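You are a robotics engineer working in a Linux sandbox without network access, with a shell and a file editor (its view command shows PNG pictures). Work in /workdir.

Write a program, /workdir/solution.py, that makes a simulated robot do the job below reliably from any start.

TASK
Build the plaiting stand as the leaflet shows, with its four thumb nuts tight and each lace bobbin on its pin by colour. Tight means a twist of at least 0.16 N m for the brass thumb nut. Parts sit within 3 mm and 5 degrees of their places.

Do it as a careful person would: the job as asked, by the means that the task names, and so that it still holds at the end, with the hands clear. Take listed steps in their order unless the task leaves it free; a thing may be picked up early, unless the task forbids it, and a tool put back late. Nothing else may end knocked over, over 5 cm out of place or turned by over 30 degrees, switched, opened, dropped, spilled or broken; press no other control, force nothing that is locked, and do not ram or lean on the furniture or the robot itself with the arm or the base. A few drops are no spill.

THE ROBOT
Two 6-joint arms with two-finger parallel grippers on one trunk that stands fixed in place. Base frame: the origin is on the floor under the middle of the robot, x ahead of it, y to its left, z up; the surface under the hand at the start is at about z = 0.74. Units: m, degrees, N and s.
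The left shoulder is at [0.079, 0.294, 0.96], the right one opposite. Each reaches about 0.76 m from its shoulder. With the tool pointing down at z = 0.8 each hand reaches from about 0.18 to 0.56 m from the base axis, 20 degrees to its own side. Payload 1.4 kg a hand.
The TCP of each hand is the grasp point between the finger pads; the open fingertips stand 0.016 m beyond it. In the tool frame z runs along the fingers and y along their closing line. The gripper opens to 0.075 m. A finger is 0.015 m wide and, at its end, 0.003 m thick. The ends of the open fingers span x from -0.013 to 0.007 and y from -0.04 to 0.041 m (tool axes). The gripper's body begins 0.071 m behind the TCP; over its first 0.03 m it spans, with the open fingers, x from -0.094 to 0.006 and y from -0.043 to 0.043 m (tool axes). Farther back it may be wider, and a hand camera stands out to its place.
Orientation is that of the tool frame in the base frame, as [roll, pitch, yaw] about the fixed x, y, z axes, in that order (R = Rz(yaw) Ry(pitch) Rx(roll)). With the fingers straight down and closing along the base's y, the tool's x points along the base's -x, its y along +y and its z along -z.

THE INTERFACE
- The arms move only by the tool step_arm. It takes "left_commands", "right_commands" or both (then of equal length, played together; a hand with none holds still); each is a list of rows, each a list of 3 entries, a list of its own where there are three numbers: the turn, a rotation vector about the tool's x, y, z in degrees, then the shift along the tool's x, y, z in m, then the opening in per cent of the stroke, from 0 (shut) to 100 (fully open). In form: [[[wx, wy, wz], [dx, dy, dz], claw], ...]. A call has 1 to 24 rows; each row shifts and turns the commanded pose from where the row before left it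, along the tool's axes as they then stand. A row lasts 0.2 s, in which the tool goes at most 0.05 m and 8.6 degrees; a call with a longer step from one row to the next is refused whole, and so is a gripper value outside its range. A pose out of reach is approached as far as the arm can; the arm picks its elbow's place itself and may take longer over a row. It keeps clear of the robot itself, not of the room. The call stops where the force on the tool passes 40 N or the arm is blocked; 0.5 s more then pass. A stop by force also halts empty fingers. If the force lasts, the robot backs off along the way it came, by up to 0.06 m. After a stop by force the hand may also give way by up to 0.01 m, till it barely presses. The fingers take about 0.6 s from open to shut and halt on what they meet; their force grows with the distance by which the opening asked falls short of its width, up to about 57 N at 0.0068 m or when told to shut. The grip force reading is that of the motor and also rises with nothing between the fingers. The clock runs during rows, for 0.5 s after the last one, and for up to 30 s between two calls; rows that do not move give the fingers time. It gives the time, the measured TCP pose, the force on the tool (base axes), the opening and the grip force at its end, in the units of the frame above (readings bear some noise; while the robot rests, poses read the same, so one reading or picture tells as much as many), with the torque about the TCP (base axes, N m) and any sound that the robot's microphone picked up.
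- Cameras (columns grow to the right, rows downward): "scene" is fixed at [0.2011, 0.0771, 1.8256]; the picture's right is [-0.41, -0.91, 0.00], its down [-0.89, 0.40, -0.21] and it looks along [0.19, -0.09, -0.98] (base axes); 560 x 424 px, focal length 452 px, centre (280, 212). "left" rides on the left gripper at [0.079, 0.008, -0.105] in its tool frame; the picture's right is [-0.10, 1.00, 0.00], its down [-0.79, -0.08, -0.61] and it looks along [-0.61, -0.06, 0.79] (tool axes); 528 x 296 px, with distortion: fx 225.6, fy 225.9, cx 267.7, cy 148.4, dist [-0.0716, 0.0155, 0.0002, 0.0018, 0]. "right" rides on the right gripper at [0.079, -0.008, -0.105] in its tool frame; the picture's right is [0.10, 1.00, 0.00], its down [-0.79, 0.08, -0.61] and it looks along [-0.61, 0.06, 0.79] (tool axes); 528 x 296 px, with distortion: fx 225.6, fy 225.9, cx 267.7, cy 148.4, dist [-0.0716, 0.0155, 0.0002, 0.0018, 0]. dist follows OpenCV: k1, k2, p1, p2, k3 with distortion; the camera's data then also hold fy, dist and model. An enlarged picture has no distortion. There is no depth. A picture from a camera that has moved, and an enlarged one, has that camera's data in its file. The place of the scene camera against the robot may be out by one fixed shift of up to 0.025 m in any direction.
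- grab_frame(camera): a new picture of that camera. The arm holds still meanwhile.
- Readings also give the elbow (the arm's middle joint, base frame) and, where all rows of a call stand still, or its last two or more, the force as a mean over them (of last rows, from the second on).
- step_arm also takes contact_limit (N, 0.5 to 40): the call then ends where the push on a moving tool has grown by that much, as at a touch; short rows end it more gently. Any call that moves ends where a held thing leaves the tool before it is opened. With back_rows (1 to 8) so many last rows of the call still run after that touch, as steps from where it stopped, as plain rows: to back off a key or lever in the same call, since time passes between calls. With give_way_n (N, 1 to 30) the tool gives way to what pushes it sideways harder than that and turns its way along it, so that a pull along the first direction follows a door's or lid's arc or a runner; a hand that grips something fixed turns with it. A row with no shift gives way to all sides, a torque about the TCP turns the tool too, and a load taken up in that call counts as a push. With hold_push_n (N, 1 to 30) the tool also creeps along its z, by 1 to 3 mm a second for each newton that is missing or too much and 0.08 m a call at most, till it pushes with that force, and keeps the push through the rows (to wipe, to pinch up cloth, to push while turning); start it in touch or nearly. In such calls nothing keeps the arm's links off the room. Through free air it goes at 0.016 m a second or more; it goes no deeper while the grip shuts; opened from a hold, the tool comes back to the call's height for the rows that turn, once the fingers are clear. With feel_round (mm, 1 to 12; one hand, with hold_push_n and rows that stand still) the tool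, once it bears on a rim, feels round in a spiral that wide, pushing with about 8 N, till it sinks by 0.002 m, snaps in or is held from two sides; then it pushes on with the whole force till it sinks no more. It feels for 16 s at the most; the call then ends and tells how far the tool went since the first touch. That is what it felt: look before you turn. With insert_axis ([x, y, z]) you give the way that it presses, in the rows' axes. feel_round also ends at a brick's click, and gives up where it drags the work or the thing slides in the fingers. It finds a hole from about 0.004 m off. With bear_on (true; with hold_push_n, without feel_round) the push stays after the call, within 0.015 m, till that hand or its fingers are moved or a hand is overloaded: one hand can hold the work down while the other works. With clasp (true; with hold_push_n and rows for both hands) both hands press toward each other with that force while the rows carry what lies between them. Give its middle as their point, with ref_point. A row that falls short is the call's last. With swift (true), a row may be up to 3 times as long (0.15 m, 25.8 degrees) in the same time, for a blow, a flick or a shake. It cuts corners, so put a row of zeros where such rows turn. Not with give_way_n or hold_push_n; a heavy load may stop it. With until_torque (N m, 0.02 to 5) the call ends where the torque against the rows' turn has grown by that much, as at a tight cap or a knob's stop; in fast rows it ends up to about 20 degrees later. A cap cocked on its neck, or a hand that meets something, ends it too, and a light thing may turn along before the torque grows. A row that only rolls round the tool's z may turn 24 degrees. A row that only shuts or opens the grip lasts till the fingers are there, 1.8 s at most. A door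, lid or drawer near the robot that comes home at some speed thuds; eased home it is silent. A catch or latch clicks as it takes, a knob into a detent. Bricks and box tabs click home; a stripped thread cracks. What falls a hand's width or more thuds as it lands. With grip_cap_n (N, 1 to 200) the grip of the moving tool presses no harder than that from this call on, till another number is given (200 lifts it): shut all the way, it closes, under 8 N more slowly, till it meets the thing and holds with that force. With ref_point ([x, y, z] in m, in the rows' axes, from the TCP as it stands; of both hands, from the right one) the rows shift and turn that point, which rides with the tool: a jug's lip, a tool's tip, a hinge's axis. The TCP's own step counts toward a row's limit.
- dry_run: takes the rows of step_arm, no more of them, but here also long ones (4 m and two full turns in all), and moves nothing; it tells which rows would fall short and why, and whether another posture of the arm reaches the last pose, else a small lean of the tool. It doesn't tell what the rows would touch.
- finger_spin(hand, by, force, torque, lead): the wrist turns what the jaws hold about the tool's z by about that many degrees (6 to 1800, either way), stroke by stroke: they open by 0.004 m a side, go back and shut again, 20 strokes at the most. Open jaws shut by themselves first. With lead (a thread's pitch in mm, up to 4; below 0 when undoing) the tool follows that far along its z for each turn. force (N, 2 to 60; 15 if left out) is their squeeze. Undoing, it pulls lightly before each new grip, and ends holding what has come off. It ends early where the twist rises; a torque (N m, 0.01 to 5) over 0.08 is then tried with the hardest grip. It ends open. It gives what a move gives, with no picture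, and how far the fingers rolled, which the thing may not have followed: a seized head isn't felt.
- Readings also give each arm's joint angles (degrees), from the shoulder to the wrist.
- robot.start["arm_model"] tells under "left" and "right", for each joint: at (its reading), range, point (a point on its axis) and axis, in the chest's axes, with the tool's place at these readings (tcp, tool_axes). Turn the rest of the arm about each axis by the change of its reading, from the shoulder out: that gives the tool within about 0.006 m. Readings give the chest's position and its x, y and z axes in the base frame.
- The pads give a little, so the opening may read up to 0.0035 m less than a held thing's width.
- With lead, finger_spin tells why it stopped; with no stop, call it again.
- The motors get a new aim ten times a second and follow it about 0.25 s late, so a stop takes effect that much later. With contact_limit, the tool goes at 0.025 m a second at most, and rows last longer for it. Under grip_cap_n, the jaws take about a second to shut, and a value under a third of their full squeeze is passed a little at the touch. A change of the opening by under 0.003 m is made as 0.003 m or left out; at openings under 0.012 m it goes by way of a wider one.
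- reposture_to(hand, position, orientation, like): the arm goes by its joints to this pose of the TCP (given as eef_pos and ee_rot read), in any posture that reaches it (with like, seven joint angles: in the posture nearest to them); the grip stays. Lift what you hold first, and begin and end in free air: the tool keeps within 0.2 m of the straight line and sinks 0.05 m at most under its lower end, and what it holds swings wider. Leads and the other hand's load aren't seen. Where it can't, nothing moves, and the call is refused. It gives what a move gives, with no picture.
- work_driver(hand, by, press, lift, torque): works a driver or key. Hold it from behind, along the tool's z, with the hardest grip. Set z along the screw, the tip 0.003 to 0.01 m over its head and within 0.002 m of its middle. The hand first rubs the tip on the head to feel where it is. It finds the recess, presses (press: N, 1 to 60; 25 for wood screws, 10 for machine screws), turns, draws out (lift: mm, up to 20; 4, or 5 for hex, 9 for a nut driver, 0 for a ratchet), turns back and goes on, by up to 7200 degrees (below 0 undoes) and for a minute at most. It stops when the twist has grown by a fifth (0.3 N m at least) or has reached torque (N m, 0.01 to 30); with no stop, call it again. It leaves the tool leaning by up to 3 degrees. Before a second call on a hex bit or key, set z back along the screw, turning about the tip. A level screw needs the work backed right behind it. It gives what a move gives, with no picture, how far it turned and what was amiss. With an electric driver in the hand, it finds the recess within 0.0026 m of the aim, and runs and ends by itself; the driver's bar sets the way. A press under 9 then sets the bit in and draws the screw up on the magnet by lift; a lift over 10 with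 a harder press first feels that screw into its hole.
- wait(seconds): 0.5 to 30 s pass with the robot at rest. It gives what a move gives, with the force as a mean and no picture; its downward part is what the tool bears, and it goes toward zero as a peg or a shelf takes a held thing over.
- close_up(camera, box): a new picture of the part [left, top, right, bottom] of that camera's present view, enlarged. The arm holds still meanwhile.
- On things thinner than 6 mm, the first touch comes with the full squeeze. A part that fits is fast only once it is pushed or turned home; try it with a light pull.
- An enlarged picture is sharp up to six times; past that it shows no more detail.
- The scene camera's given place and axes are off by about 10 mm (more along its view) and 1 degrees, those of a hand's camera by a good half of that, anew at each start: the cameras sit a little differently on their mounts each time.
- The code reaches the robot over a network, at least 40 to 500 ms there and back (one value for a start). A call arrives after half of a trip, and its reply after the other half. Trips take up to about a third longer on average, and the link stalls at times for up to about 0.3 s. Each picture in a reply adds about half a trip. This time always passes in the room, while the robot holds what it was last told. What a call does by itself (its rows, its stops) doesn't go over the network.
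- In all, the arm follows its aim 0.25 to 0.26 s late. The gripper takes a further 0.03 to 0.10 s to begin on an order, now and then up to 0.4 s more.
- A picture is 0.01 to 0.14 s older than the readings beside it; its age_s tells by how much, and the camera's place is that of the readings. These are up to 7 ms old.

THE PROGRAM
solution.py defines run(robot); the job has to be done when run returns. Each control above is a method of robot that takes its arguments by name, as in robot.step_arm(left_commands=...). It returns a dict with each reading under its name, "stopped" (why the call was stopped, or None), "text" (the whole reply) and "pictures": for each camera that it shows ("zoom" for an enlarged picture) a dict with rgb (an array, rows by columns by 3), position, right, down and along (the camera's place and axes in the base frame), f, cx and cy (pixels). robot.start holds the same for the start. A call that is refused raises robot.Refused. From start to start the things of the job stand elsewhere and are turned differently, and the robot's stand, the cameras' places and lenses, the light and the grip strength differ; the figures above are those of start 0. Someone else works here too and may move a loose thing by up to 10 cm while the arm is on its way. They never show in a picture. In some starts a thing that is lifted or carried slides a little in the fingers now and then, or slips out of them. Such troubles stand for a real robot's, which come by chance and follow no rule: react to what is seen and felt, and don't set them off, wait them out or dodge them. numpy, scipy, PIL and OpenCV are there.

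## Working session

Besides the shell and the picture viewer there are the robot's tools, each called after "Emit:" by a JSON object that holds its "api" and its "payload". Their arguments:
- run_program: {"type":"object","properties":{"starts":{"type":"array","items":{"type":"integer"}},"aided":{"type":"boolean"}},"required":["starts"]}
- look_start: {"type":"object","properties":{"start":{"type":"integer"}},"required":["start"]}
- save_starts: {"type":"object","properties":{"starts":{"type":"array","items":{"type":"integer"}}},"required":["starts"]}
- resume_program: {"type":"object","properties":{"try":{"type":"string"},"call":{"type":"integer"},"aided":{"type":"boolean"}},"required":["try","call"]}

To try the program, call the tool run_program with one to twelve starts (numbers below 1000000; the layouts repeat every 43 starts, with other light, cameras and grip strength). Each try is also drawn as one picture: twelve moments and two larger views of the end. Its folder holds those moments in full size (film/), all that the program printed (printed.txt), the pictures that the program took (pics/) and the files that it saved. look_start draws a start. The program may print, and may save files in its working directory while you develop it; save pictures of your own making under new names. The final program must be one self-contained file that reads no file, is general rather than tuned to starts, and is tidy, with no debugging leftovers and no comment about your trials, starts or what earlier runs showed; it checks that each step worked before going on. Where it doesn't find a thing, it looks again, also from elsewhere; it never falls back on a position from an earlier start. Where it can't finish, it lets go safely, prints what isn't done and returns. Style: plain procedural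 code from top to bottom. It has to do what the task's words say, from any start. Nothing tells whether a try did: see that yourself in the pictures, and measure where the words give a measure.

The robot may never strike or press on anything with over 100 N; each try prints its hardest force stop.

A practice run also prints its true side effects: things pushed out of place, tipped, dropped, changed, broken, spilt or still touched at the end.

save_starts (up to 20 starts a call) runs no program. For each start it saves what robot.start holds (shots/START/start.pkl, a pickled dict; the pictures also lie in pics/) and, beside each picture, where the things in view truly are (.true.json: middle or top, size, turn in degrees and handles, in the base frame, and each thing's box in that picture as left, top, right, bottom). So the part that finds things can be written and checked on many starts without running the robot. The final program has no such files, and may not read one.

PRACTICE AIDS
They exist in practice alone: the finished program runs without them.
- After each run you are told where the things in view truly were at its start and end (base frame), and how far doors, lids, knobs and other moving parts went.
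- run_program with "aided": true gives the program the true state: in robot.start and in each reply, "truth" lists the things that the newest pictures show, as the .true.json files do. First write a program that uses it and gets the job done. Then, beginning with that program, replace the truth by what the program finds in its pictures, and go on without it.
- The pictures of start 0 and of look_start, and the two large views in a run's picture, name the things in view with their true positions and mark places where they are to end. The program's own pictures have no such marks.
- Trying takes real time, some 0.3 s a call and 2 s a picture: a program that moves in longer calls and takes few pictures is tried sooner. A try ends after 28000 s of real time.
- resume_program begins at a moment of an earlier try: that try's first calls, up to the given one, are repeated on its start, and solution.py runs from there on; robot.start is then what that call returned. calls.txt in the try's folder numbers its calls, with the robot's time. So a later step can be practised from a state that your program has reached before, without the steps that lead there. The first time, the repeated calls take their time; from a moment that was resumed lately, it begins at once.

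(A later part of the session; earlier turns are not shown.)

```bash
cd /workdir/src; wc -l *.py exp/*.py; cat a_base.py
```

```text
  260 a_base.py
  271 b_vision.py
   12 build.py
  120 c_shapes.py
  136 d_world.py
   37 dbg.py
  131 e_calib.py
  202 f_find.py
  128 g_grip.py
  170 h_place.py
   29 i_nuts.py
   28 exp/c1.py
   19 exp/c2.py
   21 exp/c3.py
   30 exp/c4.py
   19 exp/c5.py
   14 exp/d1.py
   16 exp/d2.py
   13 exp/d3.py
   26 exp/d4.py
   17 exp/d5.py
   26 exp/d6.py
   17 exp/d7.py
   52 exp/photo.py
    6 exp/prep.py
   26 exp/survey.py
 1826 total
"""Builds the plaiting stand: weights, legs, top, thumb nuts, lace guide and bobbins.

Every part is found by fitting its outline to the hand cameras' pictures. The arms are first
calibrated on the stand's foot. While one hand sets a part, the other watches from the side.
Poses are 4 x 4 matrices in the base frame; shapes are written in millimetres.
"""
import functools
import itertools
from types import SimpleNamespace as Record

import cv2
import numpy as np
from scipy.optimize import least_squares
from scipy.spatial import ConvexHull
from scipy.spatial.transform import Rotation

MM = 0.001
DEG = np.pi / 180
UP = np.array([0.0, 0.0, 1.0])
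DOWN = np.diag([-1.0, 1.0, -1.0])
SIDE = {"left": 1.0, "right": -1.0}
OTHER = {"left": "right", "right": "left"}

S = Record()    # what is known of the stand and the loose parts
ARM = {}        # what is known of each arm


class Trouble(Exception):
    """A step did not work."""


# ---------------------------------------------------------------- poses

def pose(R=np.eye(3), p=(0, 0, 0)):
    T = np.eye(4)
    T[:3, :3], T[:3, 3] = R, p
    return T


def shift(x=0.0, y=0.0, z=0.0):
    return pose(p=(x, y, z))


def rx(a):
    c, s = np.cos(a * DEG), np.sin(a * DEG)
    return np.array([[1, 0, 0], [0, c, -s], [0, s, c]])


def ry(a):
    c, s = np.cos(a * DEG), np.sin(a * DEG)
    return np.array([[c, 0, s], [0, 1, 0], [-s, 0, c]])


def rz(a):
    c, s = np.cos(a * DEG), np.sin(a * DEG)
    return np.array([[c, -s, 0], [s, c, 0], [0, 0, 1]])


def turn(w):
    return cv2.Rodrigues(np.array(w, float))[0]


def rotvec(R):
    return Rotation.from_matrix(R).as_rotvec()


def inv(T):
    return pose(T[:3, :3].T, -T[:3, :3].T @ T[:3, 3])


def act(T, P):
    return np.asarray(P, float) @ T[:3, :3].T + T[:3, 3]


def nudge(T, d):
    """T shifted by d[:3] and turned by d[3:] about its own origin, in base axes."""
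    return pose(turn(d[3:]) @ T[:3, :3], T[:3, 3] + d[:3])


def gap(A, B):
    """The nudge that takes B to A."""
    return np.r_[A[:3, 3] - B[:3, 3], rotvec(A[:3, :3] @ B[:3, :3].T)]


def length(v):
    return float(np.linalg.norm(v))


def heading(v):
    return np.arctan2(v[1], v[0]) / DEG


def lean(T):
    return np.arccos(np.clip(T[2, 2], -1, 1)) / DEG


def tool_pose(p, yaw=0.0, tilt=0.0):
    """Fingers down, then tilted to point away along the heading yaw."""
    return pose(rz(yaw) @ ry(-tilt) @ DOWN, p)


# ---------------------------------------------------------------- kinematics

LIMITS = np.array([[-148, 173], [-88, 118], [22, 175], [-88, 88], [2, 178], [-118, 118.0]])
UPPER_ARM, FOREARM, WRIST, HAND = 0.264, np.array([0.245, 0, 0.06]), 0.074, np.array([0.044, 0, 0.1663])


def chain(hand, q):
    """Elbow, wrist and tool pose for the joint angles q."""
    s = SIDE[hand]
    R = rz(-s * q[0])
    shoulder = ARM[hand].base + 0.02 * R[:, 0]
    R = R @ ry(q[1])
    elbow = shoulder + UPPER_ARM * R[:, 2]
    R = R @ ry(q[2] - 90)
    wrist = elbow + R @ FOREARM
    R = R @ ry(q[3] - 90)
    p = wrist - WRIST * R[:, 2]
    R = R @ rx(s * (q[4] - 90)) @ rz(s * q[5]) @ DOWN
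    return elbow, wrist, pose(R, p + R @ HAND)


def forward(hand, q):
    return chain(hand, q)[2]


def joints(hand, T):
    """Joint angles for the tool pose T; beyond its reach the arm is taken as stretched."""
    s = SIDE[hand]
    w = T[:3, 3] - T[:3, :3] @ HAND - ARM[hand].base
    swing = heading(w)
    M = rz(-swing) @ T[:3, :3] @ DOWN
    pitch = np.arctan2(M[0, 2], M[2, 2]) / DEG
    roll = -np.arcsin(np.clip(M[1, 2], -1, 1)) / DEG
    spin = heading((ry(pitch) @ rx(roll)).T @ M[:, 0])
    r = np.hypot(w[0], w[1]) - 0.02 + WRIST * np.sin(pitch * DEG)
    z = w[2] + WRIST * np.cos(pitch * DEG)
    a, b, d = UPPER_ARM, length(FOREARM), max(np.hypot(r, z), 0.02)
    q2 = (np.arctan2(r, z) - np.arccos(np.clip((a * a + d * d - b * b) / (2 * a * d), -1, 1))) / DEG
    q3 = 180 - np.arccos(np.clip((a * a + b * b - d * d) / (2 * a * b), -1, 1)) / DEG + heading(FOREARM[[0, 2]])
    return np.array([-s * swing, q2, q3, pitch - q2 - q3 + 180, 90 + s * roll, s * spin])


def room(hand, T):
    """Degrees left to the nearest joint limit at the tool pose T; below zero out of reach."""
    q = joints(hand, T) - ARM[hand].offset
    return min((q - LIMITS[:, 0]).min(), (LIMITS[:, 1] - q).min())


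def bearing(hand, p):
    return heading(np.asarray(p)[:2] - ARM[hand].base[:2])


# ---------------------------------------------------------------- moving the arms

STICTION = np.array([0.15, 0.5, 0.3, 0.2, 0.15, 0.2])   # degrees by which each joint trails its aim
STROKE = 0.075


def note(reply):
    """Takes over the readings of a reply."""
    S.reply = reply
    for hand, arm in ARM.items():
        R = Rotation.from_euler("xyz", reply[hand + "_ee_rot"], degrees=True).as_matrix()
        arm.read = joints(hand, pose(R, reply[hand + "_eef_pos"]))
        arm.gap = reply[hand + "_finger_gap"]
    return reply


def tool(hand):
    return forward(hand, ARM[hand].read + ARM[hand].offset)


def camera(hand):
    return tool(hand) @ ARM[hand].mount


def row(A, B, opening):
    D = inv(A) @ B
    return [(rotvec(D[:3, :3]) / DEG).tolist(), D[:3, 3].tolist(), float(np.clip(100 * opening / STROKE, 0, 100))]


def drive(hand, path, opening=None, free=True, **options):
    """Plays tool poses as rows, each joint led by its stiction. Returns why it stopped, if it did.

    A move through free air also tells how far the arm rests from its aim."""
    arm = ARM[hand]
    if opening is not None:
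        arm.opening = opening
    last, aims, way = arm.read, [], np.zeros(6)
    for T in path:
        q = joints(hand, T) - arm.offset
        step = q - last
        if np.abs(step).max() > 1e-6:
            way = np.clip(step / (0.1 * np.abs(step).max() + 0.02), -1, 1)
        aims.append(q + STICTION * way)
        last = q
    rows, before = [], forward(hand, arm.aim)
    for q in aims:
        for T in line(before, forward(hand, q), 0.048, 8.3):
            rows.append(row(before, T, arm.opening))
            before = T
    for first in range(0, len(rows), 24):
        stopped = note(S.robot.step_arm(**{hand + "_commands": rows[first:first + 24]}, **options))["stopped"]
        if stopped:
            log("   stop:", hand, stopped)  #DBG
            arm.aim = arm.read.copy()
            return stopped
    arm.aim = aims[-1]
    if free:
        aim = arm.aim + 0.3 * np.abs(way) * (arm.read + STICTION * way - arm.aim)
        arm.aim = np.clip(aim, arm.read - STICTION - 0.6, arm.read + STICTION + 0.6)
    return None


def line(A, B, step=0.045, twist=8.0):
    d = gap(B, A)
    n = int(max(1, np.ceil(length(d[:3]) / step), np.ceil(length(d[3:]) / (twist * DEG))))
    return [nudge(A, d * k / n) for k in range(1, n + 1)]


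def swing(hand, A, B, step):
    """The way from A to B on which all joints turn evenly."""
    a, b = joints(hand, A), joints(hand, B)
    n = int(max(length(A[:3, 3] - B[:3, 3]) / step, np.abs(b - a).max() * 0.005 / step)) + 1
    return [forward(hand, a + (b - a) * k / n) for k in range(1, n + 1)]


def eased(hand, way, step):
    """Rows along the poses of way that gather speed, go step metres each, and slow down."""
    Q = np.array([joints(hand, T) for T in way])
    moved = np.linalg.norm(np.diff([T[:3, 3] for T in way], axis=0), axis=1)
    done = np.r_[0, np.cumsum(np.maximum(moved, np.abs(np.diff(Q, axis=0)).max(1) * 0.006) + 1e-9)]
    n = int(done[-1] / step) + (3 if done[-1] > step / 2 else 1)
    speed = np.minimum(np.minimum(np.arange(1, n + 1) / 2, np.arange(n, 0, -1) / 3), 1)
    return [forward(hand, [np.interp(d, done, q) for q in Q.T]) for d in done[-1] * np.cumsum(speed) / speed.sum()]


def glide(hand, goal, step=0.01, opening=None, **options):
    """A straight move of the tool."""
    start = tool(hand)
    return drive(hand, eased(hand, [start] + line(start, goal, 0.005, 2), step), opening, **options)


def stand_still(hand, rows=1, opening=None, **options):
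    arm = ARM[hand]
    if opening is not None:
        arm.opening = opening
    still = [row(np.eye(4), np.eye(4), arm.opening)] * rows
    return note(S.robot.step_arm(**{hand + "_commands": still}, **options))


def settle(hand, goal, across, upright=2.0 * MM, tries=5):
    """Repeats a small move until the tool is near enough to goal. Returns how far it is off sideways."""
    for attempt in range(tries + 1):
        miss = gap(tool(hand), goal)
        if attempt == tries or length(miss[:2]) < across and abs(miss[2]) < upright and length(miss[3:]) < 1.2 * DEG:
            return length(miss[:2])
        log("      settle", (miss / np.repeat([MM, DEG], 3)).round(1))  #DBG
        drive(hand, [goal])
```

```bash
cd /workdir/src; cat b_vision.py c_shapes.py
```

```text
# ---------------------------------------------------------------- shapes
# A shape is a list of pieces (form, weight, numbers). Pieces with a weight are looked for as edges
# in pictures; rods, boxes and hulls are solid, and hide what lies behind them.

def ring(r, z, x=0, y=0, w=1.0):
    return [("ring", w, x * MM, y * MM, z * MM, r * MM)]


def rod(r, z0, z1, x=0, y=0, w=1.0):
    return [("rod", w, x * MM, y * MM, z0 * MM, z1 * MM, r * MM)]


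def edge(a, b, w=1.0):
    return [("edge", w, np.array(a) * MM, np.array(b) * MM)]


def frame(hx, hy, z, x=0, y=0, w=1.0):
    c = [(x + hx, y + hy, z), (x - hx, y + hy, z), (x - hx, y - hy, z), (x + hx, y - hy, z)]
    return sum((edge(c[i], c[i - 1], w) for i in range(4)), [])


def box(hx, hy, z0, z1, x=0, y=0):
    return [("box", 0, x * MM, y * MM, z0 * MM, z1 * MM, hx * MM, hy * MM)]


def hull(points):
    return [("hull", 0, np.unique(ConvexHull(np.array(points) * MM).equations.round(6), axis=0))]


def shifted(shape, p):
    moves = {"edge": (p, p), "ring": (*p, 0), "rod": (*p, p[2], 0), "box": (*p, p[2], 0, 0)}
    return [(form, w, *(v + d for v, d in zip(a, moves[form]))) for form, w, *a in shape]


def outline(shape, eye, step):
    """Points along the shape's edges as seen from eye, with their directions and weights."""
    P, D, W = [], [], []
    for form, w, *a in shape:
        if not w:
            continue
        if form == "ring":
            x, y, z, r = a
            n = max(8, int(2 * np.pi * r / step))
            t = (np.arange(n) + 0.5) * 2 * np.pi / n
            P.append(np.column_stack([x + r * np.cos(t), y + r * np.sin(t), np.full(n, z)]))
            D.append(np.column_stack([-np.sin(t), np.cos(t), 0 * t]))
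        elif form == "edge":
            span = a[1] - a[0]
            n = max(1, int(length(span) / step))
            P.append(a[0] + np.outer(np.arange(1, n + 1) / (n + 1), span))
            D.append(np.tile(span / length(span), (n, 1)))
        else:
            x, y, z0, z1, r = a
            v = eye - [x, y, z0]
            n = max(1, int((z1 - z0) * length(v[:2]) / length(v) / step))
            t = np.arctan2(v[1], v[0]) + np.repeat([-1, 1], n) * np.arccos(r / max(r, length(v[:2])))
            z = np.tile(z0 + (z1 - z0) * np.arange(1, n + 1) / (n + 1), 2)
            P.append(np.column_stack([x + r * np.cos(t), y + r * np.sin(t), z]))
            D.append(np.tile(UP, (2 * n, 1)))
        W.append(np.full(len(P[-1]), w))
    return np.vstack(P), np.vstack(D), np.concatenate(W)


def hidden(shape, eye, P, grow):
    """Which of the points P the shape's solids, grown a little, hide from eye."""
    out = np.zeros(len(P), bool)
    d = eye - P + 1e-9
    for form, _, *a in shape:
        if form == "hull":
            rate = d @ a[0][:, :3].T
            t = (grow - a[0][:, 3] - P @ a[0][:, :3].T) / rate
            lo, hi = np.where(rate < 0, t, 0).max(1), np.where(rate > 0, t, 1).min(1)
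        elif form in ("rod", "box"):
            q = P - [a[0], a[1], 0]
            ends = [((a[2] - grow - q[:, 2]) / d[:, 2], (a[3] + grow - q[:, 2]) / d[:, 2])]
            if form == "box":
                ends += [((-a[4 + k] - grow - q[:, k]) / d[:, k], (a[4 + k] + grow - q[:, k]) / d[:, k]) for k in (0, 1)]
            else:
                flat = (d[:, :2] ** 2).sum(1)
                mid = -(q[:, :2] * d[:, :2]).sum(1) / flat
                half = np.sqrt(np.maximum(mid ** 2 - ((q[:, :2] ** 2).sum(1) - (a[4] + grow) ** 2) / flat, 0))
                ends.append((mid - half, mid + half))
            lo, hi = np.min(ends, 1).max(0), np.max(ends, 1).min(0)
        else:
            continue
        out |= np.minimum(hi, 1) > np.maximum(lo, 0)
    return out


# ---------------------------------------------------------------- pictures and edge fitting

def stated_pose(picture):
    u, _, v = np.linalg.svd(np.column_stack([picture["right"], picture["down"], picture["along"]]))
    return pose(u @ v, picture["position"])


def snap(hand, target, width):
    """An enlarged picture that shows about width metres round the point target."""
    arm = ARM[hand]
    p = act(inv(camera(hand)), target)
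    xy = p[:2] / max(p[2], 0.02)
    lens = arm.lens
    r2 = min(xy @ xy, 2.0)
    middle = xy * (1 + lens["dist"][0] * r2 + lens["dist"][1] * r2 * r2) * lens["f"] + [lens["cx"], lens["cy"]]
    size = np.array(lens["rgb"].shape[1::-1], float)
    half = size / 2 * np.clip(width / max(p[2], 0.02) * lens["f"] / size[0], 1 / 6, 1)
    middle = np.clip(middle, half, size - half)
    corners = np.round(np.r_[middle - half, middle + half]).astype(int).tolist()
    got = S.robot.close_up(camera=hand, box=corners)["pictures"]["zoom"]
    hands = [(gripper(round(ARM[h].gap, 3)), tool(h)) for h in ARM]
    return Record(img=got["rgb"].astype(np.float32), f=got["f"], c=np.array([got["cx"], got["cy"]]) - 0.5,
                  hand=hand, read=arm.read.copy(), eye=camera(hand), hands=hands, fields={})


def pixels(pic, P):
    Q = act(inv(pic.eye), P)
    return Q[..., :2] / np.maximum(Q[..., 2:], 1e-3) * pic.f + pic.c


def inside(pic, uv, rim=3):
    return ((uv > rim) & (uv < np.array(pic.img.shape[1::-1]) - 1 - rim)).all(-1)


def sample(img, uv):
    flat = np.asarray(uv, np.float32).reshape(-1, 2)
    padded = np.vstack([flat, np.zeros((-len(flat) % 256, 2), np.float32)])
    out = cv2.remap(img, padded.reshape(-1, 256, 2), None, cv2.INTER_LINEAR, borderMode=cv2.BORDER_REPLICATE)
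    return out.reshape(len(padded), -1)[:len(flat)].reshape(*uv.shape[:-1], -1)


def unhidden(pic, X, others):
    ok = np.ones(len(X), bool)
    for shape, T in others:
        back = inv(T)
        ok[ok] = ~hidden(shape, act(back, pic.eye[:3, 3]), act(back, X[ok]), 0.7 * MM)
    return ok


def share_shown(shape, T, pic, others):
    """How much of the shape's outline lies in the picture and is not hidden."""
    return len(visible(shape, T, pic, 4, list(others) + pic.hands)[0]) / (len(visible(shape, T, pic, 4, [], -999)[0]) + 1)


def visible(shape, T, pic, spacing, others, rim=3):
    """The shape's edge points that the picture shows: places, pixels, normals and weights."""
    eye = act(inv(T), pic.eye[:3, 3])
    P, D, W = outline(shape, eye, spacing * length(eye) / pic.f)
    X = act(T, P)
    uv = pixels(pic, X)
    ok = inside(pic, uv, rim)
    ok[ok] = ~hidden(shape, eye, P[ok], -0.15 * MM)
    ok[ok] = unhidden(pic, X[ok], others)
    t = pixels(pic, X[ok] + 1e-4 * D[ok] @ T[:3, :3].T) - uv[ok]
    n = np.column_stack([-t[:, 1], t[:, 0]]) / (np.linalg.norm(t, axis=1)[:, None] + 1e-9)
    return X[ok], uv[ok], n, W[ok]


def edge_field(pic, blur):
    """Local edge direction as a doubled angle, of about unit size on clear edges."""
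    if blur not in pic.fields:
        g = cv2.GaussianBlur(pic.img, (0, 0), 0.8)
        gx, gy = cv2.Sobel(g, -1, 1, 0) / 8, cv2.Sobel(g, -1, 0, 1) / 8
        xx, yy, xy = (gx * gx).sum(2), (gy * gy).sum(2), (gx * gy).sum(2)
        F = np.dstack([xx - yy, 2 * xy]) / (xx + yy + (1.5 + 0.03 * g.mean(2)) ** 2)[..., None]
        F = cv2.GaussianBlur(F, (0, 0), blur) * np.sqrt(1 + 0.4 * blur ** 2)
        F /= np.maximum(1, np.linalg.norm(F, axis=2))[..., None]
        F[[0, -1]] = F[:, [0, -1]] = 0
        pic.fields[blur] = F.astype(np.float32)
    return pic.fields[blur]


def grid(half, step, a=(1, 0, 0), b=(0, 1, 0)):
    k = np.arange(-int(half / step), int(half / step) + 1) * step
    return (k[:, None, None] * np.array(a, float) + k[None, :, None] * np.array(b, float)).reshape(-1, 3)


def scan(shape, T, pic, shifts, blur, others=(), spacing=6):
    """How well the outline lies on the picture's edges, for each shift of the pose T."""
    X, _, n, W = visible(shape, T, pic, spacing, others, -20)
    if len(X) < 8:
        return np.zeros(len(shifts))
    want = np.column_stack([n[:, 0] ** 2 - n[:, 1] ** 2, 2 * n[:, 0] * n[:, 1]]) * (W / W.sum())[:, None]
    Q = act(inv(pic.eye), X).astype(np.float32)[None] + (shifts @ pic.eye[:3, :3]).astype(np.float32)[:, None]
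    got = sample(edge_field(pic, blur), Q[..., :2] / Q[..., 2:] * np.float32(pic.f) + pic.c.astype(np.float32))
    return got.reshape(len(shifts), -1) @ want.ravel().astype(np.float32)


def find_edges(pic, uv, n, reach):
    """For each point: how far along its normal the best edge lies, and how clear that is."""
    k = np.arange(-int(reach) - 3, int(reach) + 4)
    along = np.array([-1.5, 0, 1.5])[:, None] * np.column_stack([n[:, 1], -n[:, 0]])[:, None, None]
    P = sample(pic.img, uv[:, None, None] + k[:, None, None] * n[:, None, None] + along).mean(2)
    level = P.mean((1, 2), keepdims=True) + 1
    P = level / 1.6 * (P / level) ** 1.6    # nearer to linear light, in which blur does not shift an edge
    g = np.linalg.norm(2 * (P[:, 3:-1] - P[:, 1:-3]) + P[:, 4:] - P[:, :-4], axis=2) / 8
    k, a, b, c = k[3:-3], g[:, :-2], g[:, 1:-1], g[:, 2:]
    score = np.where((b >= a) & (b > c), np.sqrt(b) * np.exp(-(k / reach) ** 2), 0)
    i, j = np.arange(len(uv)), score.argmax(1)
    a, b, c = a[i, j], b[i, j], c[i, j]
    clear = b * b / (b * b + (1.5 + 0.02 * level.ravel()) ** 2)
    return k[j] + np.clip(0.5 * (a - c) / np.minimum(a - 2 * b + c, -1e-6), -0.5, 0.5), clear * (score[i, j] > 0)


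def fit(shape, T, pics, doubt, reaches=(6, 4, 3, 2), others=(), axes=np.eye(3), start=np.zeros(3)):
    """Moves the pose T, at first by start, till the outline lies on the pictures' edges.

    doubt is how far the pose may be off, in mm and degrees along and about the axes.
    Returns the pose and the share of the outline that was found."""
    prior, T, both = T, shift(*start) @ T, np.kron(np.eye(2), axes)
    trust = both @ np.diag((np.asarray(doubt) * np.repeat([MM, DEG], 3)) ** -2.0) @ both.T
    for reach in reaches:
        J, miss, weight, total = [], [], [], 0.0
        for pic in pics:
            X, uv, n, W = visible(shape, T, pic, 4, list(others) + pic.hands)
            if len(X):
                off, clear = find_edges(pic, uv, n, reach)
                Q = act(inv(pic.eye), X)
                g = np.column_stack([n, -(n * Q[:, :2]).sum(1) / Q[:, 2]]) * (pic.f / Q[:, 2:]) @ pic.eye[:3, :3].T
                J.append(np.hstack([g, np.cross(X - T[:3, 3], g)]))
                miss.append(off)
                weight.append(W * clear)
                total += W.sum()
        if total < 8:
            return T, 0.0
        J, miss, weight, d = np.vstack(J), np.concatenate(miss), np.concatenate(weight), np.zeros(6)
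        pull = trust @ gap(prior, T)
        shared = max(0.3, 0.1 * MM * np.median(np.linalg.norm(J[:, :3], axis=1)))   # pixels of error common to all points
        for scale in np.maximum(reach / np.array([1, 1.5, 2, 3, 3]), 1.0):
            w = weight / (1 + ((miss - J @ d) / scale) ** 2) ** 2 / ((1.5 * scale) ** 2 + shared ** 2 * weight.sum())
            d = np.linalg.solve(J.T @ (J * w[:, None]) + trust, J.T @ (w * miss) + pull)
        T = nudge(T, d)
    return T, float(weight @ np.exp(-0.5 * (miss - J @ d) ** 2) / total)


def peaks(scores, shifts, count, apart):
    """The best shifts that lie at least apart from each other."""
    scores, out = scores.copy(), []
    for _ in range(count):
        i = scores.argmax()
        if scores[i] <= 0:
            break
        out.append((float(scores[i]), shifts[i]))
        scores[np.linalg.norm(shifts - shifts[i], axis=1) < apart] = 0
    return out


def locate(shape, T, pics, doubt, reach, others=(), axes=np.eye(3)):
    """Searches reach metres round the pose T across the first picture, then fits in all."""
    pic = pics[0]
    ray = T[:3, 3] - pic.eye[:3, 3]
    pixel = length(ray) / pic.f
    a = np.cross(ray, pic.eye[:3, 1])
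    a /= length(a)
    blur = 2.0 if reach < 50 * pixel else 3.0
    shifts = grid(reach, max(blur * pixel, reach / 30), a, np.cross(ray, a) / length(ray))
    scores = scan(shape, T, pic, shifts, blur, list(others) + pic.hands)
    best = fit(shape, T, pics, doubt, (5, 4, 3, 2, 2), others, axes)
    for score, d in peaks(scores, shifts, 3, 6 * pixel):
        if score > 0.7 * scores.max():
            got = fit(shape, T, pics, doubt, (10, 7, 5, 3, 2, 2), others, axes, d)
            best = max(best, got, key=lambda g: g[1])
    return best


def colour(pic, X, others=()):
    """The median colour at those of the points X that the picture shows."""
    uv = pixels(pic, X)
    ok = inside(pic, uv) & unhidden(pic, X, list(others) + pic.hands)
    return np.median(sample(pic.img, uv[ok]), axis=0) + 1 if ok.sum() > 2 else None


# ---------------------------------------------------------------- the gripper

TIP = np.array([7, 0, 16]) * MM    # midway between the fingertips' corners
FINGER = [(16, -6, 2.6), (-12, -32, 7.6), (-35, -60, 17.3), (-56, -94, 28), (-70, -94, 28)]   # z, far x, thickness


def gripper_blocks(opening):
    """Fingers and body, each as 2 x 2 x 2 corners in the tool frame, in mm."""
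    blocks = [[[[(x, side * (opening / MM / 2 + y), z) for x in (7, far)] for y in (0, thick)]
               for z, far, thick in FINGER[i:i + 2]] for i in range(len(FINGER) - 1) for side in (1, -1)]
    return np.array(blocks + [[[[(x, y, z) for x in (7, -94)] for y in (-48, 48)] for z in (-66, -101)]])


@functools.lru_cache(None)
def gripper(opening):
    return sum((hull(block.reshape(8, 3)) for block in gripper_blocks(opening)), rod(32, -200, -101, -44))


@functools.lru_cache(None)
def gripper_balls(opening):
    """Balls (x, y, z, radius) that cover the hand and its camera."""
    balls = [(-44, 0, z, 34) for z in (-110, -135, -160, -185)] + [(x, 0, -118, 9) for x in (5, 20, 35, 50, 65)]
    balls += [(86, y, -114, 19) for y in (-8, 8)]
    for block in gripper_blocks(opening):
        step = 4 if block[0, 0, 0, 2] > 0 else 10
        counts = [int(np.abs(np.diff(block, axis=k)).max() / step) + 2 for k in range(3)]
        a, b, c = (np.linspace([1, 0], [0, 1], n) for n in counts)
        lattice = np.einsum("ai,bj,ck,ijkd->abcd", a, b, c, block)
        skin = np.ones(counts, bool)
        skin[1:-1, 1:-1, 1:-1] = False
        balls += [(*p, 0) for p in lattice[skin]]
    return np.array(balls) * MM


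def fingertips(opening):
    shape = []
    for side in (1, -1):
        corners = [(7, 12.0, -22), (7, 7.6, -11.6), (7, 2.6, 16), (7, 0.43, 16), (-6.2, 0.43, 16), (-20.1, 0.43, 0)]
        corners = [(x, side * (opening / MM / 2 + y), z) for x, y, z in corners]
        for a, b in zip(corners, corners[1:]):
            shape += edge(a, b, 1.0 if a[2] != b[2] else 4.0)
    return shape


# ---------------------------------------------------------------- the parts

TABLE_Z, BOARD_Z, FOOT_Z, TOP_Z = 0.740, 0.754, 0.7847, 0.8987
CORNERS = [(34, 34), (-34, 34), (-34, -34), (34, -34)]
PINS = [(72 * np.cos(a * DEG), 72 * np.sin(a * DEG)) for a in np.arange(22.5, 360, 45)]
PIN_COLOURS = ["teal", "orange", "orange", "red", "red", "black", "black", "teal"]   # the label is at -x


def pin(r, tip, z0, z1, x=0, y=0, w=1.0):
    return rod(r, z0, z1 - 1.5, x, y, w=0.3 * w) + rod(tip, z0, z1, x, y, w=0) + ring(tip, z1, x, y, w=2 * w)


def leg(z=0.0, x=0, y=0):
    """A leg whose lower shoulder is at the height z."""
    shape = (box(9, 9, z, z + 100, x, y) + frame(8.9, 8.9, z + 100, x, y) + frame(9, 9, z, x, y)
             + pin(2.95, 2.05, z + 100, z + 124, x, y) + box(6, 6, z - 12.5, z, x, y))
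    for a, b in itertools.product((8.9, -8.9), repeat=2):
        shape += edge((x + a, y + b, z), (x + a, y + b, z + 100), w=0.4)
    return shape


def tenon(z):
    return sum((edge((a, b, z), (a, b, z - 12.5)) for a, b in itertools.product((6, -6), repeat=2)), frame(6, 6, z - 12.5, w=0.5))


def bobbin():
    shape = rod(12.3, -14.1, 14.1, w=0.6)
    for end in (1, -1):
        shape += rod(12.9, *sorted((14.1 * end, 17 * end)), w=0) + ring(12.9, 16.7 * end, w=0.6)
        shape += ring(12.9, 14.1 * end, w=0.3) + ring(10.3, 17 * end) + ring(4.5, 17 * end) + ring(3.3, 16.9 * end)
    return shape


def washer(r, bevel, hole, half):
    shape = rod(r, bevel - half, half - bevel, w=0.6) + rod(r - bevel, -half, half, w=0)
    for end in (1, -1):
        shape += ring(r, (half - bevel) * end, w=0.3) + ring(r - bevel, half * end) + ring(hole, half * end, w=1.5)
    return shape


BARE_FOOT = (frame(74.9, 74.9, 0, w=0.5) + box(75, 75, -30, 0) + pin(4, 2.84, 0, 30.2)
             + sum((frame(6.32, 6.32, 0, x, y) for x, y in CORNERS), []))
FOOT = BARE_FOOT + frame(8.1, 34.7, 0, -62.5)
LEGS = sum((leg(0, x, y) for x, y in CORNERS), [])
RACK_YS = (78, 26, -26, -78)
RACK = frame(16, 102.5, 14) + frame(16, 102.5, 0, w=0.4) + box(16, 102.5, 0, 14)
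FULL_RACK = sum((leg(14, 0, y) for y in RACK_YS), RACK)
BOARD = box(168, 363, -14, 0, -130, 226)
PEGS = sum((rod(5, 0, 4, -194, y, w=0) for y in (360, 413, 465, 517)), rod(6, 0, 4, -235, 107, w=0) + rod(6, 0, 4, -235, 184, w=0))
WALL = box(900, 50, 0, 900, 0, -490)
SLAB = box(125, 460, 845, 895, 42)    # the robot's own front
WEIGHT = washer(19, 0.55, 4.82, 6)
NUT = washer(10, 0.5, 3.6, 6)
BOBBIN = bobbin()
DISC = ring(83.1, 7, w=0.3) + ring(85.1, 5, w=0.3) + rod(85.1, -5, 5, w=0) + rod(83.1, -7, 7, w=0) + ring(26.15, 7)
TOP = sum([ring(3.6, 7, x, y, w=2) for x, y in CORNERS] + [pin(3, 2, 7, 25, x, y) for x, y in PINS], DISC)
GUIDE = (ring(28, 10.5, w=0.4) + ring(29, 9.5, w=0.8) + ring(12, 10.2) + rod(29, 2.5, 9.5) + rod(28, 2.5, 10.5, w=0)
         + ring(29, 2.5, w=0.4) + rod(25.5, -8.5, 2.5, w=0.6) + ring(25.5, -8.5, w=0.3) + ring(12, -10.2)
         + rod(23.5, -10.5, 2.5, w=0))


def kind(name, count, shape, radius, half, width, grips, aside=0, square=False, flips=False):
    """Sizes in mm. width is what the jaws hold, grips are heights of the fingertips over the middle."""
    return Record(name=name, count=count, shape=shape, radius=radius * MM, half=half * MM, width=width * MM,
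                  grips=np.array(grips) * MM, aside=aside * MM, square=square, flips=flips)


KINDS = {k.name: k for k in (
    kind("top", 1, TOP, 85, 7, 59.5, [-4], aside=54.8, square=True),
    kind("leg", 4, leg(-55), 9, 69, 18, [0, 14, 28], square=True),
    kind("guide", 1, GUIDE, 29, 10.5, 58, [2]),
    kind("weight", 2, WEIGHT, 19, 6, 38, [-4.3], flips=True),
    kind("bobbin", 8, BOBBIN, 12.9, 17, 25.5, [-5, 3], flips=True),
    kind("nut", 4, NUT, 10, 6, 20, [-4.3], flips=True))}
```

```bash
cd /workdir/src; cat d_world.py e_calib.py
```

```text
# ---------------------------------------------------------------- keeping clear of things

def things(*without):
    """Shapes and poses of all that stands about, without the given parts and what the hands hold."""
    gone = without + tuple(arm.part for arm in ARM.values())
    fixed = [(SLAB + box(900, 900, 0, TABLE_Z / MM), np.eye(4))]
    fixed += [(FOOT, S.foot)] * (S.foot is not None) + [(RACK + BOARD, S.rack)] * (S.rack is not None)
    return fixed + [(p.kind.shape, p.T) for p in S.parts if not any(p is g for g in gone)]


def solids(*without):
    """The things' rods and boxes as arrays: axes, middles, half sizes and the radii round them."""
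    R, middle, half, radius = [], [], [], []
    for shape, T in things(*without) + S.keep_off:
        for form, _, *a in shape:
            if form in ("rod", "box"):
                R.append(T[:3, :3])
                middle.append(act(T, (a[0], a[1], (a[2] + a[3]) / 2)))
                half.append((a[4:] if form == "box" else [0, 0]) + [(a[3] - a[2]) / 2])
                radius.append(a[4] if form == "rod" else 0)
    return [np.array(v, np.float32) for v in (R, middle, half, radius)]


def distances(world, P):
    R, middle, half, radius = world
    q = np.abs((P.astype(np.float32) - middle[:, None]) @ R) - half[:, None]
    side = np.hypot(np.maximum(q[..., 0], 0), np.maximum(q[..., 1], 0)) + np.minimum(q[..., :2].max(2), 0) - radius[:, None]
    return np.hypot(np.maximum(side, 0), np.maximum(q[..., 2], 0)) + np.minimum(np.maximum(side, q[..., 2]), 0)


def clearance(world, balls):
    """The least room between the balls and the solids, as far as it is under 3 cm."""
    middle = balls[:, :3].mean(0)
    size = (np.linalg.norm(balls[:, :3] - middle, axis=1) + balls[:, 3]).max()
    near = distances(world, middle[None])[:, 0] < size + 0.03
    if not near.any():
        return 0.03
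    return min(0.03, float((distances([v[near] for v in world], balls[:, :3]) - balls[:, 3]).min()))


def part_balls(k, T):
    rim = np.array([(np.cos(a), np.sin(a), 0) for a in np.arange(0, 360, 360 / (12 + k.radius // 0.004)) * DEG])
    P = [rim * k.radius * r + [0, 0, z] for r in (1, 0.6) for z in np.linspace(-k.half, k.half, int(k.half / 0.008) + 2)]
    return np.pad(act(T, np.vstack(P)), ((0, 0), (0, 1)))


def room_around(hand, T, world, opening, load=np.zeros((0, 4))):
    """The clearance of the hand at the pose T, of the balls it carries, and of its forearm."""
    balls = np.vstack([gripper_balls(round(opening, 3)), load])
    balls[:, :3] = act(T, balls[:, :3])
    elbow, wrist, _ = chain(hand, joints(hand, T))
    forearm = np.pad(np.linspace(wrist, elbow, 6), ((0, 0), (0, 1)), constant_values=0.045)
    return min(clearance(world, balls), clearance(world, forearm))


def within_reach(hand, T):
    """T, drawn toward the shoulder as far as the arm needs."""
    inward = -rz(bearing(hand, T[:3, 3]))[:, 0]
    drawn = (shift(*inward * d) @ T for d in np.arange(0, 0.3, 0.005))
    return next((X for X in drawn if room(hand, X) > 2), None)


def route(hand, start, goal, opening):
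    """The lowest way up, across and down that stays clear of all things, as its three stretches."""
    arm, world = ARM[hand], solids()
    load = part_balls(arm.part.kind, arm.hold) if arm.part else np.zeros((0, 4))
    free = lambda T: room_around(hand, T, world, opening, load)
    ends = [min(free(T), 0.016) - 1.5 * MM for T in (start, goal)]
    best = -0.008, None
    for z in np.arange(min(start[2, 3], goal[2, 3]), max(start[2, 3], goal[2, 3], 0.95) + 0.15, 0.015):
        A, B = (T if z <= T[2, 3] else within_reach(hand, shift(z=z - T[2, 3]) @ T) for T in (start, goal))
        if A is None or B is None:
            break
        spare = np.inf
        for path, need in ((swing(hand, A, B, 0.015), 0.016), (line(start, A, 0.01), ends[0]), (line(B, goal, 0.01), ends[1])):
            for T in path:
                if spare > best[0]:
                    spare = min(spare, free(T) - need)
        if spare > best[0]:
            best = spare, (A, B)
        if spare >= 0:
            break
    return best[1]


def travel(hand, goal, opening=None):
    """Takes the hand to the pose goal on a clear way."""
    arm, start = ARM[hand], tool(hand)
    opening = arm.opening if opening is None else opening
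    via = route(hand, start, goal, arm.gap if arm.part else max(opening, arm.gap))
    if via is None:
        raise Trouble(f"no clear way for the {hand} hand")
    A, B = via
    step = 0.025 if arm.part else 0.04
    ways = [[start] + line(start, A, 0.01), [A] + swing(hand, A, B, 0.01), [B] + line(B, goal, 0.01)]
    path = sum((eased(hand, way, step) for way in ways if length(gap(way[0], way[-1])) > 1e-6), []) + [goal]
    if drive(hand, path, opening) or length(gap(tool(hand), goal)[:3]) > 0.015:
        raise Trouble(f"the {hand} hand did not get through")


def take_turn(hand):
    """Parks the other hand, so that this one has the table to itself."""
    other = OTHER[hand]
    rest = tool_pose([0.24, 0.385 * SIDE[other], 1.0], 0, 5)
    if length(gap(tool(other), rest)[:3]) > 0.02:
        travel(other, rest, STROKE)


# ---------------------------------------------------------------- looking at a place

def view_pose(hand, target, yaw, tilt, distance, rise=16.0):
    """A tool pose whose camera sees target from distance, rise degrees clear of the fingertips."""
    T = tool_pose(np.zeros(3), yaw, tilt)
    eye = T @ ARM[hand].mount
    ray = eye[:3, :3] @ [0, -np.sin(rise * DEG), np.cos(rise * DEG)]
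    return shift(*(target - distance * ray - eye[:3, 3])) @ T


def go_and_see(target, distance, hands=tuple(SIDE), aside=0, slant=0, without=()):
    """Brings a camera to see target, as nearly as can be from the side and at the slant asked for."""
    world, cover, options = solids(), things(*without), []
    for hand, turned, tilt, farther in itertools.product(hands, range(-90, 91, 15), range(-10, 51, 10), (0, 0.03, 0.06, 0.1)):
        T = view_pose(hand, target, bearing(hand, target) + turned, tilt, distance + farther)
        if room(hand, T) > 4:
            cost = abs(turned - aside) / 4 + abs(tilt - slant) + 300 * farther + 50 * length(target - ARM[hand].base)
            options.append((cost, hand, T))
    for _, hand, T in sorted(options, key=lambda o: o[0]):
        eye = Record(eye=T @ ARM[hand].mount)
        if unhidden(eye, target + grid(0.01, 0.01) + 3 * MM * UP, cover).mean() > 0.7:
            if room_around(hand, T, world, STROKE) > 0.02:
                take_turn(hand)
                travel(hand, T, STROKE)
                return hand
    raise Trouble("a place cannot be seen")


# ---------------------------------------------------------------- calibrating the arms on the foot

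def begin(robot):
    S.robot, S.parts, S.foot, S.rack, S.dropped = robot, [], None, None, False
    S.keep_off = [(box(600, 900, 0, 895, 700) + box(900, 50, 0, 1600, 0, -555), np.eye(4))]
    for hand in SIDE:
        base = np.array(robot.start["arm_model"][hand]["point"][0]) * [1, 1, 0] + robot.start["chest position"]
        ARM[hand] = Record(base=base, offset=np.zeros(6), opening=STROKE, part=None, views=[], tips=[])
    note(robot.start)
    for hand, arm in ARM.items():
        arm.lens = robot.start["pictures"][hand]
        arm.mount = arm.given_mount = inv(tool(hand)) @ stated_pose(arm.lens)
        arm.aim = arm.read.copy()


def adjust():
    """Joint offsets, camera mounts and the foot's place that best explain all views of foot and fingers."""
    spread = np.r_[np.tile([1, 1.5, 2.5, 2.5, 2, 3, 4 * MM, 4 * MM, 4 * MM, 0.5 * DEG, 0.5 * DEG, 0.5 * DEG], 2),
                   0.1, 0.1, 1.0]

    def unpack(x):
        x = x * spread
        for hand, own in zip(SIDE, (x[:12], x[12:24])):
            ARM[hand].offset = own[:6]
            ARM[hand].mount = ARM[hand].given_mount @ nudge(np.eye(4), own[6:])
        return nudge(S.foot, np.r_[x[24:26], 0, 0, 0, x[26]])

    def misses(x):
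        foot = unpack(x)
        seen = [gap(forward(hand, read + arm.offset) @ arm.mount @ X, foot) / np.repeat([MM, 0.2 * DEG], 3)
                for hand, arm in ARM.items() for read, X, _ in arm.views]
        seen += [(act(arm.mount, tip) - TIP) / (0.5 * MM) for arm in ARM.values() for tip in arm.tips]
        return np.concatenate([x] + [m / np.sqrt(np.sqrt(1 + m @ m / 12)) for m in seen])

    S.foot = unpack(least_squares(misses, np.zeros(27), max_nfev=15).x)


def view_fingers(hand):
    """Finds the fingertips in their camera's picture, for the calibration."""
    arm, T = ARM[hand], tool(hand)
    pic = snap(hand, T[:3, 3], 0.13)
    pic.img, pic.hands = 255 * (pic.img / 255) ** 0.6, []
    far = T[:3, 3] - pic.eye[:3, 3]
    seen, share = max((locate(fingertips(arm.gap), shift(*far * k) @ T, [pic], [6, 6, 6, 0.4, 0.4, 0.4], 0.015)
                       for k in (-0.06, -0.03, 0, 0.03, 0.06)), key=lambda g: g[1])
    log("fingers", hand, round(share, 2), np.round(act(inv(T) @ seen, TIP) / MM - TIP / MM, 1))  #DBG
    show("fingers", [pic], [(fingertips(arm.gap), seen)])  #DBG
    if share > 0.7:
        arm.tips.append(act(inv(pic.eye) @ seen, TIP))


def search_foot(pic):
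    """The foot's pose in a wide picture, if it is there."""
    found = []
    centre = pic.eye[:3, 3] + pic.eye[:3, :3] @ [0, -0.2, 1] * 0.3
    for x, y, yaw, z in itertools.product((-0.07, 0.07), (-0.14, 0, 0.14), range(0, 90, 6), (-0.015, 0.015)):
        T, shifts = pose(rz(yaw), (centre[0] + x, centre[1] + y, FOOT_Z + z)), grid(0.07, 0.005)
        scores = scan(BARE_FOOT, T, pic, shifts, 3.0, spacing=7)
        found.append((scores.max(), shift(*shifts[scores.argmax()]) @ T))
    best = None, 0.0
    for _, T in sorted(found, key=lambda f: -f[0])[:8]:
        best = max(best, fit(BARE_FOOT, T, [pic], [20, 20, 20, 4, 4, 6], (10, 8, 6, 4, 3, 3, 2)), key=lambda g: g[1])
    log("search_foot", best[1])  #DBG
    return best[0] if best[1] > 0.7 else None


def add_view(hand, pic, seen):
    ARM[hand].views.append((pic.read, inv(pic.eye) @ seen, pic))
    adjust()


def find_foot():
    for x, y in ((0.47, 0.07), (0.42, 0.15), (0.45, -0.05), (0.55, 0.1), (0.35, 0.05), (0.5, 0.25), (0.45, -0.2)):
        target = np.array([x, y, FOOT_Z])
        hand = go_and_see(target, 0.32, slant=10)
        pic = snap(hand, target, 0.5)
        seen = search_foot(pic)
        if seen is not None:
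            S.foot = pose(rz(heading(seen[:3, 0])), [*seen[:2, 3], FOOT_Z])
            return add_view(hand, pic, seen)
    raise Trouble("the stand's foot is not to be found")


def view_foot(hand):
    """Fits the foot in a new picture and, if it is clear, adds that view to the calibration."""
    reach = 0.02 if ARM[hand].views else 0.05
    pic = snap(hand, S.foot[:3, 3], 0.26 + 2 * reach)
    best = S.foot, 0.0
    for yaw, far in itertools.product((0, -5, 5), (0, -0.05, 0.05)):
        start = nudge(S.foot, np.r_[(S.foot[:3, 3] - pic.eye[:3, 3]) * far, 0, 0, yaw * DEG])
        best = max(best, locate(BARE_FOOT, start, [pic], [20, 20, 20, 5, 5, 5], reach), key=lambda g: g[1])
        if best[1] > 0.85:
            break
    log("view_foot", hand, round(best[1], 2), np.round(gap(best[0], S.foot) / np.repeat([MM, DEG], 3), 1))  #DBG
    show("foot", [pic], [(BARE_FOOT, best[0])])  #DBG
    if best[1] > 0.72:
        add_view(hand, pic, best[0])


def label_side():
    """By how much the foot's frame has to be turned for the white label to lie toward -x."""
    patch = np.array([(-62.5 + x, y, 0) for x in (-6, 6) for y in range(-32, 33, 4)]) * MM
    brightness = []
    for quarter in range(4):
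        seen = [colour(pic, act(pic.eye @ X @ pose(rz(90 * quarter)), patch)) for arm in ARM.values() for _, X, pic in arm.views]
        brightness.append(np.median([c.min() for c in seen if c is not None] or [0]))
    log("label", brightness)  #DBG
    if max(brightness) < 1.5 * sorted(brightness)[-2]:
        raise Trouble("the foot's label is not to be seen")
    return pose(rz(90 * np.argmax(brightness)))


def calibrate():
    find_foot()
    for hand in SIDE:
        for aside, slant, distance in ((0, 15, 0.3), (50, 5, 0.25), (45, 35, 0.32), (0, 35, 0.26), (-45, 35, 0.32),
                                       (-50, 5, 0.25), (0, 0, 0.22)):
            go_and_see(S.foot[:3, 3], distance, [hand], aside, slant)
            view_foot(hand)
            if len(ARM[hand].tips) < 3:
                view_fingers(hand)
        if len(ARM[hand].views) < 3:
            raise Trouble(f"the {hand} camera does not see the foot well")
    adjust()
    for hand, arm in ARM.items(): log(hand, "rms", np.sqrt(np.mean([(gap(forward(hand, r + arm.offset) @ arm.mount @ X, S.foot) / np.repeat([MM, DEG], 3)) ** 2 for r, X, _ in arm.views], 0)).round(2))  #DBG
    S.foot = S.foot @ label_side()
    for arm in ARM.values(): arm.views = []  #DBG
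    log("foot", S.foot[:3, 3], heading(S.foot[:3, 0]))  #DBG
    for hand in SIDE: log(hand, ARM[hand].offset.round(2), (gap(ARM[hand].mount, ARM[hand].given_mount) / np.repeat([MM, DEG], 3)).round(2), [((act(ARM[hand].mount, t) - TIP) / MM).round(1) for t in ARM[hand].tips])  #DBG
```

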